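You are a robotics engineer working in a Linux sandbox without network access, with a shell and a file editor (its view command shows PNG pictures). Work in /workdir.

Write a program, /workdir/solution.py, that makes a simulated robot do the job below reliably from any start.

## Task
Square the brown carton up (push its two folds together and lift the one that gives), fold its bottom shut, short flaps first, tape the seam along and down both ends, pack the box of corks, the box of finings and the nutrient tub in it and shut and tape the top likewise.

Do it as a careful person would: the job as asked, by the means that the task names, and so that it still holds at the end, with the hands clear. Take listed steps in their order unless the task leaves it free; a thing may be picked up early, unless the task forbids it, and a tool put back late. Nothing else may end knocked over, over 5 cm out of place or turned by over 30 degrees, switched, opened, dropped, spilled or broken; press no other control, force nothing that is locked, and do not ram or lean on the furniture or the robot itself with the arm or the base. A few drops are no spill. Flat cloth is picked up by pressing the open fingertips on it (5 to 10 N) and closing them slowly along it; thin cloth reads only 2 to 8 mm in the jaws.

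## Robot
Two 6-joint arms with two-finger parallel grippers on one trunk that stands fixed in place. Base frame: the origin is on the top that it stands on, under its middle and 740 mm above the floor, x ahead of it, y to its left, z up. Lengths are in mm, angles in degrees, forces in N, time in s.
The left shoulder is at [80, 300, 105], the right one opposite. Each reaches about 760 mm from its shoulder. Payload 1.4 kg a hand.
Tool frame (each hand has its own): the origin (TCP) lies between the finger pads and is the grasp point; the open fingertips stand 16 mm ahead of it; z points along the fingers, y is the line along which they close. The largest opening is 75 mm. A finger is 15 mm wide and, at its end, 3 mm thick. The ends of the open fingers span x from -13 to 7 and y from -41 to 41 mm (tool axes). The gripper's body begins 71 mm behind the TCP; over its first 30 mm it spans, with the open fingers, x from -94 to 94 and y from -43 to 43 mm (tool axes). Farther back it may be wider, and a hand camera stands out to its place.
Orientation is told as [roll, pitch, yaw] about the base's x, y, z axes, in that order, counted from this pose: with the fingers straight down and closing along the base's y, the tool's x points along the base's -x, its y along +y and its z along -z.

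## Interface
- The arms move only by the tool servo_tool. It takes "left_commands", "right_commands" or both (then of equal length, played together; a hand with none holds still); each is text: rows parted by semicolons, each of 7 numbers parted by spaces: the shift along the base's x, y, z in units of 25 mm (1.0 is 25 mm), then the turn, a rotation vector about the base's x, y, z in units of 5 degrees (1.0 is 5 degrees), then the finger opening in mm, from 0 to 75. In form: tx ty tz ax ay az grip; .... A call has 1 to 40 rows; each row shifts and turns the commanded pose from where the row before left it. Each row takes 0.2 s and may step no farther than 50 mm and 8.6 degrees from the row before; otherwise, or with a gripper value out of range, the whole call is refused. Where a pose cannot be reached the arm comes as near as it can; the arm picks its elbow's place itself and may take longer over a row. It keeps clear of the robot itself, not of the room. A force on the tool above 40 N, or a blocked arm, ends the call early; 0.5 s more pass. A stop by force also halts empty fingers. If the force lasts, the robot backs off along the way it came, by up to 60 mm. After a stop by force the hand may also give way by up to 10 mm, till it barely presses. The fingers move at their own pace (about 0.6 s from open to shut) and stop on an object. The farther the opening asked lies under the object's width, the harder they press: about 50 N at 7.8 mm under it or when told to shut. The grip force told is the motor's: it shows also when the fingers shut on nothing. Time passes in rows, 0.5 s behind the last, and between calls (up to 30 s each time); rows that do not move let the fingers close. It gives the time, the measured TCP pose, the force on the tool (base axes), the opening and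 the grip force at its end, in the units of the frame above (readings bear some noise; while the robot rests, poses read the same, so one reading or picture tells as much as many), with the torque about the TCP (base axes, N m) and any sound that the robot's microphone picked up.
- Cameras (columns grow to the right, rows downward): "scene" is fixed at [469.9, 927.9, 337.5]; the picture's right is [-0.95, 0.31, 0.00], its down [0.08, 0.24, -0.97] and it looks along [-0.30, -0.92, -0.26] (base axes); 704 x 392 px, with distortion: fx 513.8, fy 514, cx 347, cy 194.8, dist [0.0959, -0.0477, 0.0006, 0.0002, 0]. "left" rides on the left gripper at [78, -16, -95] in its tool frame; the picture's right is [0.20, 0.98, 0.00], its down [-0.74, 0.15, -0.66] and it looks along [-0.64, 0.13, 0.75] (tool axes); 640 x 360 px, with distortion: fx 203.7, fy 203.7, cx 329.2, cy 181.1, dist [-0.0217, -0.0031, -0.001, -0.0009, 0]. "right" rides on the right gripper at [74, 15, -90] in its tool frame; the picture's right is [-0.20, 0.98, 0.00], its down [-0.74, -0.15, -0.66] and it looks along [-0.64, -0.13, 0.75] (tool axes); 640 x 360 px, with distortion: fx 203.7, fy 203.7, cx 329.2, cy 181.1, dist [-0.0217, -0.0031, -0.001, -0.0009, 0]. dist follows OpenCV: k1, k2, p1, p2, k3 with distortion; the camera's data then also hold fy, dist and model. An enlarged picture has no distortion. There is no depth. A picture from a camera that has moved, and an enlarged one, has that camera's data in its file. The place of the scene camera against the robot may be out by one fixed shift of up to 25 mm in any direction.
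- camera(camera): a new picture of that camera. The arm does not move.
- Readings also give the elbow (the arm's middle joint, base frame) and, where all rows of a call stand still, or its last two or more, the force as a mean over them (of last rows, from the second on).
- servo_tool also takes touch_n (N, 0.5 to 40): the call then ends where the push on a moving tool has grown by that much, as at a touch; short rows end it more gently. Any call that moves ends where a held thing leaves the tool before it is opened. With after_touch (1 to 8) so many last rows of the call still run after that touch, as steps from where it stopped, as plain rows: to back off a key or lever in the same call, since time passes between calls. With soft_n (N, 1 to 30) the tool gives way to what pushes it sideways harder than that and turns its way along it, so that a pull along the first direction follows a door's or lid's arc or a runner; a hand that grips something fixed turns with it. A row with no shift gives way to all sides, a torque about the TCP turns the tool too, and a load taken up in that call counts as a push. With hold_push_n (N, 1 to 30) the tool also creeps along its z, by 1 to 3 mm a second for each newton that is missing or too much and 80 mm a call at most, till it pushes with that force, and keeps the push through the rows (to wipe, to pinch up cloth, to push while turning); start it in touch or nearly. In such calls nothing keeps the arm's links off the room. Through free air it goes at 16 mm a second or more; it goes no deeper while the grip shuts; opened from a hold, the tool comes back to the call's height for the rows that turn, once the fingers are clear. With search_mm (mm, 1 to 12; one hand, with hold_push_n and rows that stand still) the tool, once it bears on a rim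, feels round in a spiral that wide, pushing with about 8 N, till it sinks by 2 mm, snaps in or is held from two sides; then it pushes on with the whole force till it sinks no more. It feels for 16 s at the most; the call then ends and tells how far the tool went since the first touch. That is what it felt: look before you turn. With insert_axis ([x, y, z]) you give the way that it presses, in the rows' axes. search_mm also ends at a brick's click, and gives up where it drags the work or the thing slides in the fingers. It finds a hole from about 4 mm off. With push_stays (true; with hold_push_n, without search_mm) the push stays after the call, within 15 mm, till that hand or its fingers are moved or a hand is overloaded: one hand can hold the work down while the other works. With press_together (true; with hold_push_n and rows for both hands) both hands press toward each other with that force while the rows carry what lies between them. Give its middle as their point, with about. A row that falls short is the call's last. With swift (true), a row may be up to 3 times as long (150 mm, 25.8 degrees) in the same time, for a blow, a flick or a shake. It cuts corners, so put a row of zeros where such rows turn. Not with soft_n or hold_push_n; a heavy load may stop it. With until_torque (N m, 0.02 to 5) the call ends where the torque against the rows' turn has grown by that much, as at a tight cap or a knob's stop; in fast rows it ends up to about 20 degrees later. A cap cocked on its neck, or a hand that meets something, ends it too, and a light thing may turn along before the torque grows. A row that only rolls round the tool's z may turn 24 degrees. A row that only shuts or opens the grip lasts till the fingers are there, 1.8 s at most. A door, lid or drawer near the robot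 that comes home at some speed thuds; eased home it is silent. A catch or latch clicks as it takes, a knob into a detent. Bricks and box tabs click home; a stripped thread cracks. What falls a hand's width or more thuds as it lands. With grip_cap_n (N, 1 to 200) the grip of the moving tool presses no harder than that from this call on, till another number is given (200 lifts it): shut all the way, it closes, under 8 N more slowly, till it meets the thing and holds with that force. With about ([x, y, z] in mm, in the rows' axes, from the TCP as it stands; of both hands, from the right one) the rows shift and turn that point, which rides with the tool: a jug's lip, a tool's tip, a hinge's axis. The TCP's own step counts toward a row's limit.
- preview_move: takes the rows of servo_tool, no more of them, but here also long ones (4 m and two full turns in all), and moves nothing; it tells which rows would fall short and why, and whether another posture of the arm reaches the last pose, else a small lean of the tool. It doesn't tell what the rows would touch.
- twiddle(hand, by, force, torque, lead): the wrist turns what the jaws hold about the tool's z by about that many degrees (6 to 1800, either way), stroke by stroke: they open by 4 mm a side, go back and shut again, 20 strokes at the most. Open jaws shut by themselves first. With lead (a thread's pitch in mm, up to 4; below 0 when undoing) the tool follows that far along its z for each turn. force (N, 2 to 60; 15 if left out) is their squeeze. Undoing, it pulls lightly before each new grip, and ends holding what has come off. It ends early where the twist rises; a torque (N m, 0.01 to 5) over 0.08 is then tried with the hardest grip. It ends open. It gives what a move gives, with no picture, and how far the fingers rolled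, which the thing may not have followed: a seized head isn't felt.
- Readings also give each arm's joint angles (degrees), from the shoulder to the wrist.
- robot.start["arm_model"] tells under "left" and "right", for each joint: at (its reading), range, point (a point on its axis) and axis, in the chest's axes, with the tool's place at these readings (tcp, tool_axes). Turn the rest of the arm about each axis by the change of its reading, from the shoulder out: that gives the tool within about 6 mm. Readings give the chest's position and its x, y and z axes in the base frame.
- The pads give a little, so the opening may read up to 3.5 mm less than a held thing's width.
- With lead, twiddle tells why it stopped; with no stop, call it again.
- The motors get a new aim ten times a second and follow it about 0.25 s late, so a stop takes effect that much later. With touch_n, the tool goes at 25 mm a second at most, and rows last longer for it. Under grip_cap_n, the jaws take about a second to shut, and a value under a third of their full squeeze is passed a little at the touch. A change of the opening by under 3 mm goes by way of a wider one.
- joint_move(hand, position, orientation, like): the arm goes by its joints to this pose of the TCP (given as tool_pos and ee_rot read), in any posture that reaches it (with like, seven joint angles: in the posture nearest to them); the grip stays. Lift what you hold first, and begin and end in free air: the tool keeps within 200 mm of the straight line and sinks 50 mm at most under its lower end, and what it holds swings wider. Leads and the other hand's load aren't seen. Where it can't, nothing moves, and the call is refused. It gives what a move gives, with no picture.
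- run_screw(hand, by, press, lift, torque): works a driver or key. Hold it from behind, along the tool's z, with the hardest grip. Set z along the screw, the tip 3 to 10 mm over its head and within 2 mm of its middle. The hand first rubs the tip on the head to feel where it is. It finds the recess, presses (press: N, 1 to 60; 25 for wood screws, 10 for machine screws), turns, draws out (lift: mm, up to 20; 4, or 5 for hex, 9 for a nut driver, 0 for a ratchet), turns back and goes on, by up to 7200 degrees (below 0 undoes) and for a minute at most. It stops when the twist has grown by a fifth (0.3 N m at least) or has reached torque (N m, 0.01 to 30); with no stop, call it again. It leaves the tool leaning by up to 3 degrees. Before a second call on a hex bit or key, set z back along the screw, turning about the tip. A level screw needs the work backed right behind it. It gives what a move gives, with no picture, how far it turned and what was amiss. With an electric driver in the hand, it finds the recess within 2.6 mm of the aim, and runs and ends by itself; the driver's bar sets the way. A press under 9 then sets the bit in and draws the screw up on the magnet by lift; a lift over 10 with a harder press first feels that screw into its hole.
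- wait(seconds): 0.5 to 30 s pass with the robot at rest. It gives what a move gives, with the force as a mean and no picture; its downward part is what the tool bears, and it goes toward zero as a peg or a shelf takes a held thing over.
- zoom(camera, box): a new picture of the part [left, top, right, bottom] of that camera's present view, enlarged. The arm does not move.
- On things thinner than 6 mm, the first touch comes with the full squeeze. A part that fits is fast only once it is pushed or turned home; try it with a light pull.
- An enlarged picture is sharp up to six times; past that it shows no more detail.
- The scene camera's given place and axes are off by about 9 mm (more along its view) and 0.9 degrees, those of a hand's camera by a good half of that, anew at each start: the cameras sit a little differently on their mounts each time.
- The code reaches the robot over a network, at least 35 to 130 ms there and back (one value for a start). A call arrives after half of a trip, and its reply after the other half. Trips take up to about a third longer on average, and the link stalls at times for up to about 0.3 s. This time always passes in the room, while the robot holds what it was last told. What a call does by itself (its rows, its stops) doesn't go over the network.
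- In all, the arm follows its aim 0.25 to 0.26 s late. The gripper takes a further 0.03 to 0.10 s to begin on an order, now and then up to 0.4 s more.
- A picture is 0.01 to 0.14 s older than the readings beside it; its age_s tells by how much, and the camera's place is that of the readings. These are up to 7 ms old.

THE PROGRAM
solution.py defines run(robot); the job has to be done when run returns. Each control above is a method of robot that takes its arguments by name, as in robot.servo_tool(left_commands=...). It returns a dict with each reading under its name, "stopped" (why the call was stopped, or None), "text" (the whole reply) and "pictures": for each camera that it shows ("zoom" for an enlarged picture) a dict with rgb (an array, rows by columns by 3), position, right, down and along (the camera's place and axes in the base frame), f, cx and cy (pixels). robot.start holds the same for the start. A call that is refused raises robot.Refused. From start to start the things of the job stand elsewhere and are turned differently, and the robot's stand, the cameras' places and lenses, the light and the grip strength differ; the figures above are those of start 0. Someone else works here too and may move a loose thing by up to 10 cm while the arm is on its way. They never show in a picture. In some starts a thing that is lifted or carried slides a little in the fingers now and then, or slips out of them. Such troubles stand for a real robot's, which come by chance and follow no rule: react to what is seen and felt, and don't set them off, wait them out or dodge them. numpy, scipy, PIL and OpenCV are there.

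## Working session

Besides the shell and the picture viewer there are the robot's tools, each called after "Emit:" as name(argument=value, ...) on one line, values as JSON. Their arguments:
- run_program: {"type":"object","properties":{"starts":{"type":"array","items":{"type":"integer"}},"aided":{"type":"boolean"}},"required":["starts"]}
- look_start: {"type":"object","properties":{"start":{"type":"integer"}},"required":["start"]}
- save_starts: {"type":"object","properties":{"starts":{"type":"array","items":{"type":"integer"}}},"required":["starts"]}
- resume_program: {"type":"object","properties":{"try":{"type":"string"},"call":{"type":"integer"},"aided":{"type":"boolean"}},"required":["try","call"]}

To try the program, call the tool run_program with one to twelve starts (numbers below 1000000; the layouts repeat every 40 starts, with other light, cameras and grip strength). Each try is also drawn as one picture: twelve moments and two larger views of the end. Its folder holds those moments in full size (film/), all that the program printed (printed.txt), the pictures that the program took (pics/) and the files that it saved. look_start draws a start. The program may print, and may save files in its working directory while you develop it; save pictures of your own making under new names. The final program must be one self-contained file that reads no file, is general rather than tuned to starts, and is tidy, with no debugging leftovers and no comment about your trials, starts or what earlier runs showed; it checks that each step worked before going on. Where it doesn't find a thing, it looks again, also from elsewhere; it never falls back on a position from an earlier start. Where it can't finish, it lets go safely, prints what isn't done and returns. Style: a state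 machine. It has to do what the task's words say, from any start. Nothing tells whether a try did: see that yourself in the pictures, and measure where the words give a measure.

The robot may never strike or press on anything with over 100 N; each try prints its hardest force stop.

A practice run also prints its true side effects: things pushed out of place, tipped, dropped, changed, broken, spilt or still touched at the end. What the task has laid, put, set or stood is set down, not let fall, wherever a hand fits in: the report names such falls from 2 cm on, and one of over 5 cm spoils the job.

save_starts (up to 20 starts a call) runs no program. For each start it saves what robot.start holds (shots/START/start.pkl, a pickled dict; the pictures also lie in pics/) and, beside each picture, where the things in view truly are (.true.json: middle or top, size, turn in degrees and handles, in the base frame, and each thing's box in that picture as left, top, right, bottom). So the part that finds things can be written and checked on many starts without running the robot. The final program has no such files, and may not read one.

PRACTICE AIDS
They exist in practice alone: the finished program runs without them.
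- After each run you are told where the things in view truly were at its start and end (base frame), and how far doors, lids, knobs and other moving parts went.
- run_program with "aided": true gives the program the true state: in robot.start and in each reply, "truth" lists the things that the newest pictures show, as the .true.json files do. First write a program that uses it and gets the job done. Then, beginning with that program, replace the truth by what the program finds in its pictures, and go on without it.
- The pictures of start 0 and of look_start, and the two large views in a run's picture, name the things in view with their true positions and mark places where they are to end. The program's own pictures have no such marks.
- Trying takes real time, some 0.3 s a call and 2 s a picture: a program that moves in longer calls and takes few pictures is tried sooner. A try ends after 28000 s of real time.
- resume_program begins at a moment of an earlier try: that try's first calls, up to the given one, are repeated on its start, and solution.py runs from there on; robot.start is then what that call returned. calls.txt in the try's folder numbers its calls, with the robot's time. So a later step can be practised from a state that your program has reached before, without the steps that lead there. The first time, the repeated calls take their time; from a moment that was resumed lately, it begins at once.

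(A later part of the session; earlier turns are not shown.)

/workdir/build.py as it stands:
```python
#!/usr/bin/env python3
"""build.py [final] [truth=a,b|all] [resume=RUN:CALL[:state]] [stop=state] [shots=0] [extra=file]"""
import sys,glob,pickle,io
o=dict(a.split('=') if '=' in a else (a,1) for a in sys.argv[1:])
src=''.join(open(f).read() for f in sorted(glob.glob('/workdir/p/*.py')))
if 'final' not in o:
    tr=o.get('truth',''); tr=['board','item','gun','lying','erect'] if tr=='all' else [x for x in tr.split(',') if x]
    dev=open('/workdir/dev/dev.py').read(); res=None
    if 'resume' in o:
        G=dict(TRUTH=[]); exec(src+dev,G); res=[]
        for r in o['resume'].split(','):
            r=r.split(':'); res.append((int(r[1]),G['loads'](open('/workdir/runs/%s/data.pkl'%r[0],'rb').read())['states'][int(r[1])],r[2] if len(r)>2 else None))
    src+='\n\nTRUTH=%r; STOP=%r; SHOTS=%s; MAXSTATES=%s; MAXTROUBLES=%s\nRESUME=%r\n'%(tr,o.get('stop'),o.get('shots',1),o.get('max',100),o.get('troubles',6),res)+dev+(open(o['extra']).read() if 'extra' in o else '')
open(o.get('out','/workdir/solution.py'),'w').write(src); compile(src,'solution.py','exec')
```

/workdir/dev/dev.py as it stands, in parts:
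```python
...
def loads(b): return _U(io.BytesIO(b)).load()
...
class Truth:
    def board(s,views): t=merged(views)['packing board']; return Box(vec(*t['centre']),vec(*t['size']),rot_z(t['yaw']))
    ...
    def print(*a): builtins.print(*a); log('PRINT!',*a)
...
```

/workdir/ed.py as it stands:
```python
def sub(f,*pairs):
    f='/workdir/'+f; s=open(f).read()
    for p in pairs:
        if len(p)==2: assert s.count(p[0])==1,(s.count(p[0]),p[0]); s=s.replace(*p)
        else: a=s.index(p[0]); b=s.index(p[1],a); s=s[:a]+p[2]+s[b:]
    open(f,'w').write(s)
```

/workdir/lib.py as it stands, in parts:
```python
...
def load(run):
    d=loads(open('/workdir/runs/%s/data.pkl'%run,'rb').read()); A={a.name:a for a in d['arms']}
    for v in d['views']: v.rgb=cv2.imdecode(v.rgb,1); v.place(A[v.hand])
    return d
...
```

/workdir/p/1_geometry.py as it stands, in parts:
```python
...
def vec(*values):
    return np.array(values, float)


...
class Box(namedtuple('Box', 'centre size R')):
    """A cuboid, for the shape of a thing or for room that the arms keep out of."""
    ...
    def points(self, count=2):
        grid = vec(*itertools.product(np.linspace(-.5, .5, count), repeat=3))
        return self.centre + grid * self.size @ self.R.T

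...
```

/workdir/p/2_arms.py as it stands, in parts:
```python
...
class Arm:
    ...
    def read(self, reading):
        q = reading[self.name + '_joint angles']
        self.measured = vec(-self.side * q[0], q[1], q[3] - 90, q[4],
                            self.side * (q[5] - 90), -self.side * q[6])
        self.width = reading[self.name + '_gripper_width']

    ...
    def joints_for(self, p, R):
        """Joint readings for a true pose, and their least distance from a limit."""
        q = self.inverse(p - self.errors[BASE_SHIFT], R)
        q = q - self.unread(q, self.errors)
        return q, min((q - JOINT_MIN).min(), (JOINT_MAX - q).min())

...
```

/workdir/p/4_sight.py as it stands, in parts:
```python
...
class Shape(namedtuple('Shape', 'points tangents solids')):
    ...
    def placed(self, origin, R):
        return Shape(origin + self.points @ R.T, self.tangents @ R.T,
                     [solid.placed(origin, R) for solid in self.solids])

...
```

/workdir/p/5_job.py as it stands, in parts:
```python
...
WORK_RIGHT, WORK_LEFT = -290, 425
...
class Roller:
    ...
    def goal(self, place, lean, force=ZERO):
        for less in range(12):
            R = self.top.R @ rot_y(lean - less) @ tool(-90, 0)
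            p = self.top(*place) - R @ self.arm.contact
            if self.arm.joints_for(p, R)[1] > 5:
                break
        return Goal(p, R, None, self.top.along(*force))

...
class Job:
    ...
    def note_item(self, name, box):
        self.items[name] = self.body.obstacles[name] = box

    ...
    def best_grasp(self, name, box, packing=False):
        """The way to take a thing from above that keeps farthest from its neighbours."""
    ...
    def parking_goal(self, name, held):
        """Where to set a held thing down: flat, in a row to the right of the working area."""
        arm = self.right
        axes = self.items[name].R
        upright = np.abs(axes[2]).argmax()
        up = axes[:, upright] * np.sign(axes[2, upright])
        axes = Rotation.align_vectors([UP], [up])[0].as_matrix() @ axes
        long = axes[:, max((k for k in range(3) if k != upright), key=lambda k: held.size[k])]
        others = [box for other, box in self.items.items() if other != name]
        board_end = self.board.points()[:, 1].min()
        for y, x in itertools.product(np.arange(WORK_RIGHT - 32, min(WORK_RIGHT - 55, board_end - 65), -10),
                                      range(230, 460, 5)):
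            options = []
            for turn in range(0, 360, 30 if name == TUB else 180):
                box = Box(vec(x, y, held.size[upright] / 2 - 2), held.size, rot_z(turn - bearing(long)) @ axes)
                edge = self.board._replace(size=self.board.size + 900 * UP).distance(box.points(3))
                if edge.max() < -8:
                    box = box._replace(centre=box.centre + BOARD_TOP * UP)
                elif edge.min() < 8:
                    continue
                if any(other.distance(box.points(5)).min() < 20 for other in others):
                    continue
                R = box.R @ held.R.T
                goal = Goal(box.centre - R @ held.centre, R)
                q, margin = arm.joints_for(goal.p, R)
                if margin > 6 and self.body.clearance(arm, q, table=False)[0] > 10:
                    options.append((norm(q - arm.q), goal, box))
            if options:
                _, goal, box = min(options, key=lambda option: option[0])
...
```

```bash
cd /workdir && sed -n '/^class Carton/,$p' p/4_sight.py
```

```text
class Carton(namedtuple('Carton', 'frame opening flaps')):
    """The carton's place, the angle between its walls, and the angles of its upper flaps.

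    While it stands, its frame lies in the middle of its rim, with x along the seam. While it
    lies, the frame is that of the wall underneath, with x toward the bottom flaps.
    """

    @property
    def lies(self):
        return self.frame.origin[2] <= BOARD_TOP

    @property
    def upright(self):
        return self.frame.origin[2] == UPRIGHT_RIM

    def at(self, x, y, yaw):
        return self._replace(frame=Frame((x, y, self.frame.origin[2]), yaw))

    def folded(self, **angles):
        return self._replace(flaps=self.flaps._replace(**angles))

    def room(self):
        if self.lies:
            shift, height = WIDTH * cos(self.opening), WIDTH * sin(self.opening) + 10
            return Box(self.frame(0, shift / 2, height / 2), vec(252, 228 + abs(shift), height), self.frame.R)
        top = self.frame.origin[2] + min(FLAP, 8 + FLAP * cos(min(self.flaps.left, self.flaps.right)))
        return Box(vec(*self.frame.origin[:2], top / 2), vec(228, 158, top), self.frame.R)

    def shape(self):
        long, short = vec(LENGTH, 0, 0), WIDTH * vec(cos(self.opening), sin(self.opening), 0)
        plates = []
        for k, (side, beside) in enumerate(((long, -short), (short, long), (-long, short), (-short, -long))):
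            along, length, height = unit(side), (LENGTH, WIDTH)[k % 2], HEIGHT - 7 * (k % 2)
            out = vec(along[1], -along[0], 0)
            middle = beside / 2 + 2 * out
            plates.append(box_shape(Box(middle, vec(length, 4, height), np.c_[along, out, UP]), 16, (0, 2)))
            for way, angle in ((UP, self.flaps[k]), (-UP, 90 * self.upright)):
                reach, face = way * cos(angle) - out * sin(angle), out * cos(angle) + way * sin(angle)
                flap = Box(middle + (height * way + FLAP * reach) / 2, vec(length - 3, 4, FLAP),
                           np.c_[along, face, reach])
                # The sides of a short flap always run along other edges, so they tell nothing.
                plates.append(box_shape(flap, 16, (0,) if k % 2 and not self.lies else (0, 2)))
        shape = sum(plates[1:], plates[0])
        on_side = np.roll(np.eye(3), 1, 0)
        placing = (on_side @ short / 2 + 4 * UP, on_side) if self.lies else (-HEIGHT / 2 * UP, np.eye(3))
        return shape.placed(*placing).placed(self.frame.origin, self.frame.R)


SHAPES = {CORKS: box_shape(Box(ZERO, ITEMS[CORKS], np.eye(3)), 7),
          FININGS: box_shape(Box(ZERO, ITEMS[FININGS], np.eye(3)), 7),
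          TUB: drum_shape(ZERO, ((25, 32), (25, 21), (23.5, -32))),
          GUN: drum_shape(*TAPE_ROLL) + box_shape(Box(vec(-88, -17, 0), vec(130, 21, 22), np.eye(3)), 7)}

Match = namedtuple('Match', 'score pose')


def trace(view, points, tangents):
    """Pixels of edge points, and the directions across the edges there."""
    pixels = view.project(points)
    return pixels, unit(view.project(points + tangents) - pixels + 1e-9)[..., ::-1] * (1, -1)


def agreement(edges, pixels, normals):
    """From 1 where the picture has an edge that runs as expected, to -1 where one crosses it."""
    values, x, y = sample(edges, pixels), normals[..., 0], normals[..., 1]
    return values[..., 0] * (x * x - y * y) + values[..., 1] * 2 * x * y


def agreements(shape, views, slack=0):
    """The agreement of each point in sight, at its best within some pixels across its edge."""
    values = [np.zeros(10)]
    for view, seen in shape.seen_in(views):
        pixels, normals = trace(view, shape.points[seen], shape.tangents[seen])
        beside = pixels + np.arange(-slack, slack + 1)[:, None, None] * normals
        values.append(agreement(view.edges, beside, normals).max(0))
    return np.concatenate(values)


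def evidence(shape, views):
    return (agreements(shape, views, 1) - .08).sum()


def sweep(shape, views, shifts, step):
    """A rough score for each of many shifts of a shape, which lie a step apart."""
    middle, total = shape.placed(shifts.mean(0), np.eye(3)), np.zeros(len(shifts))
    for view in views:
        seen = np.flatnonzero(~np.any([solid.hides(middle.points, view.eye) for solid in middle.solids], 0))
        seen = np.random.default_rng(0).permutation(seen)[:max(40, 400 // len(views))]
        blur = round(.4 * step * view.focal[0] / norm(middle.points.mean(0) - view.eye))
        pixels, normals = trace(view, shifts[:, None] + shape.points[seen], shape.tangents[seen])
        total += agreement(view.soft_edges(blur), pixels, normals).sum(1) / (len(seen) + 1)
    return total


def grid(centre, reach, step):
    """Level places round a centre, as far as a reach along x and y."""
    x, y = (step * np.arange(-(r // step), r // step + 1) for r in np.broadcast_to(reach, 2))
    return centre + vec(*itertools.product(x, y, (0,)))


def fit(shape_at, views, pose, doubt, reaches=(24, 12, 6, 6)):
    """Shifts the numbers of a pose till the shape's edges lie on those of the pictures."""
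    first = pose = vec(*pose)
    doubt, across = vec(*doubt), np.linspace(-1, 1, 17)
    for reach in reaches:
        shape = shape_at(pose)
        nudged = np.array([shape_at(pose + nudge).points for nudge in np.eye(len(pose)) * .1])
        strengths, slopes = [np.zeros((0, len(across)))], [np.zeros((0, len(pose)))]
        for view, seen in shape.seen_in(views):
            pixels, normals = trace(view, shape.points[seen], shape.tangents[seen])
            span = max(3, reach * view.scale(shape.points[seen]))
            beside = pixels[:, None] + span * across[:, None] * normals[:, None]
            strengths.append(agreement(view.soft_edges(int(span / 8)), beside, normals[:, None]))
            slopes.append(((view.project(nudged[:, seen]) - pixels) * normals).sum(-1).T / (.1 * span))
        strength, slope = np.maximum(np.vstack(strengths), 0)**2, np.vstack(slopes)
        change = np.zeros(len(pose))
        for width in np.geomspace(.5, .2, 12):
            pull = strength * np.exp(-.5 * ((across - (slope @ change)[:, None]) / width)**2)
            pull = pull / (pull.sum(1, keepdims=True) + .15) / width**2 / 20
            change = np.linalg.solve(slope.T * pull.sum(1) @ slope + np.diag(doubt**-2),
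                                     slope.T @ (pull @ across) - (pose - first) / doubt**2)
        pose = pose + change
    return Match(agreements(shape_at(pose), views).mean(), pose)


def best(matches):
    return max(matches, key=lambda match: match.score, default=Match(0, None))


def sure(match, least, name):
    if match.score < least:
        raise Trouble(f'the {name} is not to be seen')
    return match.pose


def fit_level(shape, views, frame, reach):
    """Fits the (x, y, yaw) of a shape that only slides and turns."""
    return fit(lambda pose: shape.placed(vec(*pose[:2], frame.origin[2]), rot_z(pose[2])), views,
               (*frame.origin[:2], frame.yaw), (.8 * reach, .8 * reach, 5), (reach, .55 * reach, 6, 5))


def search(shape, views, places, step, yaws, count):
    """The best (x, y, yaw) of a level shape: a few unlike ones of many are fitted closely."""
    scores = np.ravel([sweep(shape.placed(ZERO, rot_z(yaw)), views, places, step) for yaw in yaws])
    poses, matches = vec(*[(x, y, yaw) for yaw in yaws for x, y, _ in places]), []
    for _ in range(count):
        start = poses[scores.argmax()]
        scores[norm((poses - start) * (1, 1, 3), axis=1) < 40] = -np.inf
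        matches.append(fit_level(shape, views, Frame((*start[:2], places[0, 2]), start[2]), 1.6 * step))
    return best(matches)


def clearest(views, points, count):
    """The views that show most of some points, and from nearest."""
    merits = [view.shows(points).mean() / norm(points.mean(0) - view.eye) for view in views]
    return [views[i] for i in np.argsort(merits)[::-1][:count] if merits[i] > 0]


def colour_votes(name, views, points):
    """For each point, how much of a thing's colour the views show round it."""
    total, count = 0, .5 + len(views) / 12
    for view in views:
        colour = np.clip(COLOURS[name](*cv2.split(view.tones())[1:]), 0, 1) * view.clear
        seen = view.shows(points)
        total += seen * np.sqrt(sample(blurred(colour, 4), view.project(points)))
        count += seen
    return total / count


def find_board(views):
    places = grid(vec(320, 120, BOARD_TOP / 2), (80, 230), 12)
    match = search(box_shape(Box(ZERO, BOARD, np.eye(3)), 20, (0, 1)), views[::2], places, 12, range(80, 101, 2), 14)
    x, y, yaw = sure(match, .2, 'packing board')
    return Box(vec(x, y, BOARD_TOP / 2), BOARD, rot_z(yaw))


def fit_item(views, name, box, doubt):
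    match = fit(lambda pose: SHAPES[name].placed(pose[:3], rot(pose[3:]) @ box.R),
                views, (*box.centre, 0, 0, 0), doubt, (12, 8, 6, 5))
    return Match(match.score, Box(match.pose[:3], box.size, rot(match.pose[3:]) @ box.R))


def refit_item(views, name, box):
    """Finds a thing that rests as it did, within a finger's breadth of where it was."""
    return best(fit_item(views, name, box._replace(centre=start), (8, 8, 1, 1, 1, 6))
                for start in grid(box.centre, 13, 13))


def find_item(views, name, floors, hint=None):
    """Tries every way for a thing to rest, round a hint and wherever its colour shows."""
    shape, size = SHAPES[name], ITEMS[name]
    points = np.vstack([grid(vec(310, -160, z), (260, 390), 10) for z in (30, 45, 60)])
    votes, matches = colour_votes(name, views, points), []
    if hint is not None:
        votes[norm(points - hint, axis=1).argmin()] = 1
    while votes.max() > .08 and len(matches) < 20 and best(matches).score < .52:
        spot = points[votes.argmax()]
        votes[norm(points - spot, axis=1) < 60] = 0
        near = clearest(views, grid(spot, 40, 20), 10)
        places, options = grid(spot * (1, 1, 0), 36, 6), []
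        for floor in floors:
            places[floor.distance(places + UP) < 0, 2] = floor.size[2]
        for rest in (np.eye(3), rot_x(90), rot_y(90))[:2 if name == TUB else 3]:
            for yaw in range(0, 180 if name != TUB else 1 if rest[2, 2] > .5 else 360, 12):
                R, height = rot_z(yaw) @ rest, abs(rest[2]) @ size / 2 * UP
                scores = sweep(shape.placed(height, R), near, places, 6)
                options.append(Match(scores.max(), Box(places[scores.argmax()] + height, size, R)))
        for _, box in sorted(options, key=lambda option: -option.score)[:5]:
            matches.append(fit_item(near, name, box, (10, 10, 5, 6, 6, 10)))
    return sure(best(matches), .3 if hint is None else .48, name)


def find_gun(views):
    points = grid(vec(320, 420, GUN_HEIGHT + 24), (220, 290), 10)
    spot = points[colour_votes(GUN, views, points + grid(ZERO, 20, 20)[::2, None]).sum(0).argmax()]
    near = clearest(views, grid(spot, 120, 40), 10)
    x, y, yaw = sure(search(SHAPES[GUN], near, grid(spot - 24 * UP, 56, 8), 8, range(0, 360, 8), 4), .3, GUN)
    return Frame((x, y, GUN_HEIGHT), yaw)


def fit_held_gun(views, arm):
    """Origin and axes of the held tape gun in the tool frame."""
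    def placing(slip):
        R = rot(slip[3:]) @ tool(180, 90).T
        return slip[:3] - R @ GUN_GRASP, R

    shape, hand = drum_shape(*TAPE_ROLL, 3), arm.pose(views[0].q)
    match = best(fit(lambda slip: shape.placed(*placing(slip)).placed(*hand), views, (x, 0, z, 0, 0, 0),
                     (10, 1, 8, 2, 2, 1), (4, 2, 1, 1)) for x in range(-21, 36, 7) for z in range(-8, 30, 7))
    return placing(sure(match, .25, GUN))


def find_flat(views):
    places = grid(vec(320, 170, BOARD_TOP), (130, 230), 14)
    shape = Carton(Frame((0, -WIDTH / 2, 0), 0), FLAT, OPEN).shape()
    match = search(shape, clearest(views, places, 14), places, 14, range(-180, 180, 5), 8)
    x, y, yaw = sure(match, .25, CARTON)
    return Carton(Frame(Frame((x, y, BOARD_TOP), yaw)(0, -WIDTH / 2, 0), yaw), FLAT, OPEN)


def search_carton(views, guess, reach, turn, count):
    shape = guess.at(0, 0, 0).shape()
    places, yaws = grid(guess.frame.origin * (1, 1, 0), reach, 14), np.arange(-turn, turn + 1, 5)
    match = search(shape, views, places, 14, guess.frame.yaw + yaws, count)
    return Match(match.score, guess.at(*match.pose))


def flap_evidence(views, carton, flap):
    """The carton's edges should show, and none should on the face of the flap."""
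    shape = carton.shape()
    plate = shape.solids[3 * Flaps._fields.index(flap) + 1]
    spread = np.linspace(-.4, .4, 14)
    face = plate.centre + vec(*itertools.product(spread, (-.5, .5), spread)) * plate.size @ plate.R.T
    clutter = sum((norm(sample(view.edges, view.project(face[seen])), axis=1)**2 - .08).sum()
                  for view, seen in shape._replace(points=face).seen_in(views))
    return evidence(shape, views) - .5 * clutter


def find_flap(views, carton, flap):
    """The carton with one of its flaps at the angle that suits the pictures best."""
    return max((carton.folded(**{flap: angle}) for angle in range(105, -1, -3)),
               key=partial(flap_evidence, views, flap=flap))


def find_carton(views, frames):
    """The carton near one of some frames, with the angles that its walls and upper flaps have."""
    matches = []
    for frame in frames:
        if frame.origin[2] == BOARD_TOP:
            matches += [search_carton(views, Carton(frame, opening, OPEN), 126, 40, 2)
                        for opening in (FLAT, 20, 40, 55, 70, 87)]
        else:
            matches += [search_carton(views, Carton(frame, 90, flaps), 126, 60, 3)
                        for flaps in (OPEN, SHORTS_IN, AJAR, SHUT)]
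    rough = best(matches).pose
    for flap in () if rough.lies else 2 * ('left', 'right', 'far', 'near'):
        rough = find_flap(views, rough, flap)

    def carton_at(pose):
        return Carton(rough.at(*pose[:3]).frame, pose[3], Flaps(*pose[4:]))

    start = *rough.frame.origin[:2], rough.frame.yaw, rough.opening, *rough.flaps
    doubt = (10, 10, 5, rough.opening / 5, .1, .1, .1, .1) if rough.lies else (10, 10, 5, 3, 5, 5, 5, 5)
    return carton_at(sure(fit(lambda pose: carton_at(pose).shape(), views, start, doubt, (14, 8, 6, 6)), .24, CARTON))


def carton_stays(views, carton):
    """Whether close pictures, which show only a part of the carton, fit the place that it had."""
    x, y, _ = carton.frame.origin
    here = fit_level(carton.at(0, 0, 0).shape(), views, Frame((x, y, 0), carton.frame.yaw), 10)
    found = carton.at(*here.pose)
    if here.score < .26:
        rival = search_carton(views, carton, 112, 15, 4).pose
        if evidence(rival.shape(), views) > 1.25 * evidence(found.shape(), views):
            found = rival
    return here.score > .12 and found.frame.near(carton.frame, 12, 5)


def bare_spots(views, frame):
    """How many spots of the seam and of both ends are no deeper in colour than the card beside them."""
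    spots = [(vec(x, 0, 3), UP) for x in range(-100, 101, 20)] + [
        (vec(end * (LENGTH / 2 + 4), 0, -depth), vec(end, 0, 0)) for end in (-1, 1) for depth in (10, 28, 46)]
    strips, bare = ((-52, -45, -38), (-12, 7, 12), (38, 45, 52)), 0
    brown = {view: view.tones()[..., 1:].sum(2) for view in views}
    for spot, out in spots:
        points = vec(*[[frame(*spot + shift * out[::-1] + (0, y, 0)) for y in strip for shift in (-4, 0, 4)]
                       for strip in strips])
        depths = [np.median(sample(brown[view], view.project(points)), 1) @ (-.5, 1, -.5)
                  for view in views if unit(frame.local(view.eye) - spot) @ out > .15 and view.shows(points).all()]
        bare += not depths or np.mean(depths) < .2
    return bare
```

```bash
cd /workdir; ./build.py && export OMP_NUM_THREADS=1 && (python3 dry.py 4 1 & python3 dry.py 12 1; wait; python3 dry.py 8 1 & python3 dry.py 21 1; wait); grep -h -E "push_clear|NEAR" /tmp/dry8/log.txt /tmp/dry4/log.txt | cut -c1-150 | head
```

```text
The job is done.
12 calls 366 check_gun 
The job is done.
4 calls 366 check_gun tape_seam:1920 NEAR!-1
make_room: there is no room to set the box of finings aside
recover: there is no room to set the box of finings aside
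recover: there is no room to set the box of finings aside
recover: there is no room to set the box of finings aside
recover: there is no room to set the box of finings aside
recover: there is no room to set the box of finings aside
recover: there is no room to set the box of finings aside
STOPPED at recover
8 calls 92 recover push_clear:1552 HIT!r box of finings -19 HIT!r 3 -4; inspect:1296 HIT!r 4 0
The job is done.
21 calls 364 check_gun 
  52 push_clear:1551 R(81 40 98) e(0 0 0) r(0 0 0) w20.0 |   
  53 push_clear:1552 R(87 -15 98) e(0 0 0) r(0 0 0) w20.0 |    HIT!r box of finings -19 HIT!r 3 -4
  175 tape_seam:1920 L(314 59 201) e(0 0 0) r(0 0 0) w22.0 F(0 0 -8) f(1 0 0) |    NEAR!0
  176 tape_seam:1920 L(338 66 201) e(0 0 0) r(0 0 0) w22.0 F(0 0 -8) f(1 0 0) |    NEAR!-1
  177 tape_seam:1920 L(362 74 201) e(0 0 0) r(0 0 0) w22.0 F(0 0 -8) f(1 0 0) |    NEAR!4
  324 tape_seam:1920 L(317 49 127) e(0 0 0) r(0 0 0) w22.0 F(0 0 -8) f(1 0 0) |    NEAR!0
  325 tape_seam:1920 L(342 53 127) e(0 0 0) r(0 0 0) w22.0 F(0 0 -8) f(1 0 0) |    NEAR!0
  326 tape_seam:1920 L(367 57 127) e(0 0 0) r(0 0 0) w22.0 F(0 0 -8) f(1 0 0) |    NEAR!4
```

```bash
cd /workdir && cat > /tmp/t4.py <<'E'
exec(open('/workdir/lib.py').read())
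d=load('062_start2008'); j=loads(d['states'][245])[0]; a=j.right
b0=j.items[FININGS]
for sh in ((5,-55),(10,-70),(0,-45),(-20,-90)):
    box=b0.placed(vec(*sh,0),np.eye(3)); j.note_item(FININGS,box)
    gr=j.best_grasp(FININGS,box); print(sh,gr.merit,gr.goal.p,gr.goal.R[:,0].round(2),gr.goal.R[:,2].round(2),a.joints_for(gr.goal.p,gr.goal.R)[0])
    held=Box((box.centre-gr.goal.p)@gr.goal.R,box.size,gr.goal.R.T@box.R); del j.body.obstacles[FININGS]
    a.held=[(*c,gr.width/2+6) for c in held._replace(size=np.maximum(box.size-gr.width,0)).points()]
    try: print('   ',j.parking_goal(FININGS,held)[1].centre)
    except Trouble as t: print('   ',t)
    a.held=[]
print({k:v.centre for k,v in j.items.items()})
E
OMP_NUM_THREADS=1 python3 /tmp/t4.py; grep -E "set_aside|pick" /tmp/dry8/log.txt | cut -c1-60 | head -20
```

```text
(5, -55) 5.753662225255812 [ 90.1 -84.   30.6] [ 0.1 -0.8 -0.6] [-0.2  0.5 -0.8] [ 71.9 -27.3  59.9  27.4  23.5 -19.6]
    there is no room to set the box of finings aside
(10, -70) 9.293520351435008 [ 93.7 -87.6  30.4] [ 0.1 -0.8 -0.6] [-0.1  0.5 -0.8] [ 78.6 -32.9  62.7  25.5  11.6 -12.6]
    there is no room to set the box of finings aside
(0, -45) 1.1954741096939416 [ 85.1 -74.   30.6] [ 0.1 -0.8 -0.6] [-0.2  0.5 -0.8] [ 74.4 -25.1  59.   25.3  22.3 -17.2]
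    there is no room to set the box of finings aside
(-20, -90) 9.251649966876455 [ 62.3 -96.2  30.3] [ 0.1 -0.8 -0.6] [-0.1  0.5 -0.8] [ 90.1 -37.1  64.5  26.5   5.4  -2.8]
    there is no room to set the box of finings aside
{'box of corks': array([ 244.8, -323.1,   26.9]), 'box of finings': array([  63.5, -107.8,   21.4]), 'nutrient tub': array([ 335.3, -326.1,   34.2])}
  37 pick:1490 R(221 -16 41) e(0 0 0) r(0 0 0) w48.0 |   
  38 pick:1498 R(221 -16 126) e(0 0 0) r(0 0 0) w48.0 |   
  39 set_aside:1537 R(240 -322 112) e(0 0 0) r(0 0 0) w48.0 
  40 set_aside:1538 R(240 -322 27) e(0 0 0) r(0 0 0) w48.0 |
  41 set_aside:1539 R(240 -322 27) e(0 0 0) r(0 0 0) w64.0 |
  42 set_aside:1542 R(240 -322 97) e(0 0 0) r(0 0 0) w64.0 |
  46 pick:1490 R(219 -147 55) e(0 0 0) r(0 0 0) w50.0 |   
  47 pick:1498 R(219 -147 140) e(0 0 0) r(0 0 0) w50.0 |   
  48 set_aside:1537 R(335 -322 126) e(0 0 0) r(0 0 0) w50.0 
  49 set_aside:1538 R(335 -322 41) e(0 0 0) r(0 0 0) w50.0 |
  50 set_aside:1539 R(335 -322 41) e(0 0 0) r(0 0 0) w66.0 |
  51 set_aside:1542 R(335 -322 111) e(0 0 0) r(0 0 0) w66.0 
  60 pick:1490 R(86 -77 17) e(0 0 0) r(0 0 0) w55.0 |    OWN
  61 pick:1498 R(86 -77 102) e(0 0 0) r(0 0 0) w55.0 |    OW
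```

```bash
cd /workdir && python3 - <<'E'
from ed import sub
sub('p/5_job.py',('''        """Where to set a held thing down: flat, in a row to the right of the working area."""
''','''        """Where to set a held thing down: flat, in a row to the right of the working area.

        Where its grasp is too awkward for that, it goes to a place where it can be taken anew.
        """
'''),("""        others = [box for other, box in self.items.items() if other != name]
        board_end = self.board.points()[:, 1].min()
        for y, x in itertools.product(np.arange(WORK_RIGHT - 32, min(WORK_RIGHT - 55, board_end - 65), -10),
                                      range(230, 460, 5)):
""","""        rows = np.arange(WORK_RIGHT - 32, min(WORK_RIGHT - 55, self.board.points()[:, 1].min() - 65), -10)
        for y, x in (*itertools.product(rows, range(230, 460, 5)),
                     *itertools.product(range(-200, -80, 20), range(300, 400, 20))):
"""),("for other in others):","for other in self.body.obstacles.values()):"))
E
./build.py; export OMP_NUM_THREADS=1; (python3 dry.py 8 1 & python3 dry.py 29 1; wait)
```

```text
The job is done.
29 calls 367 check_gun 
The job is done.
8 calls 379 check_gun push_clear:1554 HIT!r box of finings -19 HIT!r 3 -4; inspect:1296 HIT!r 4 0
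```

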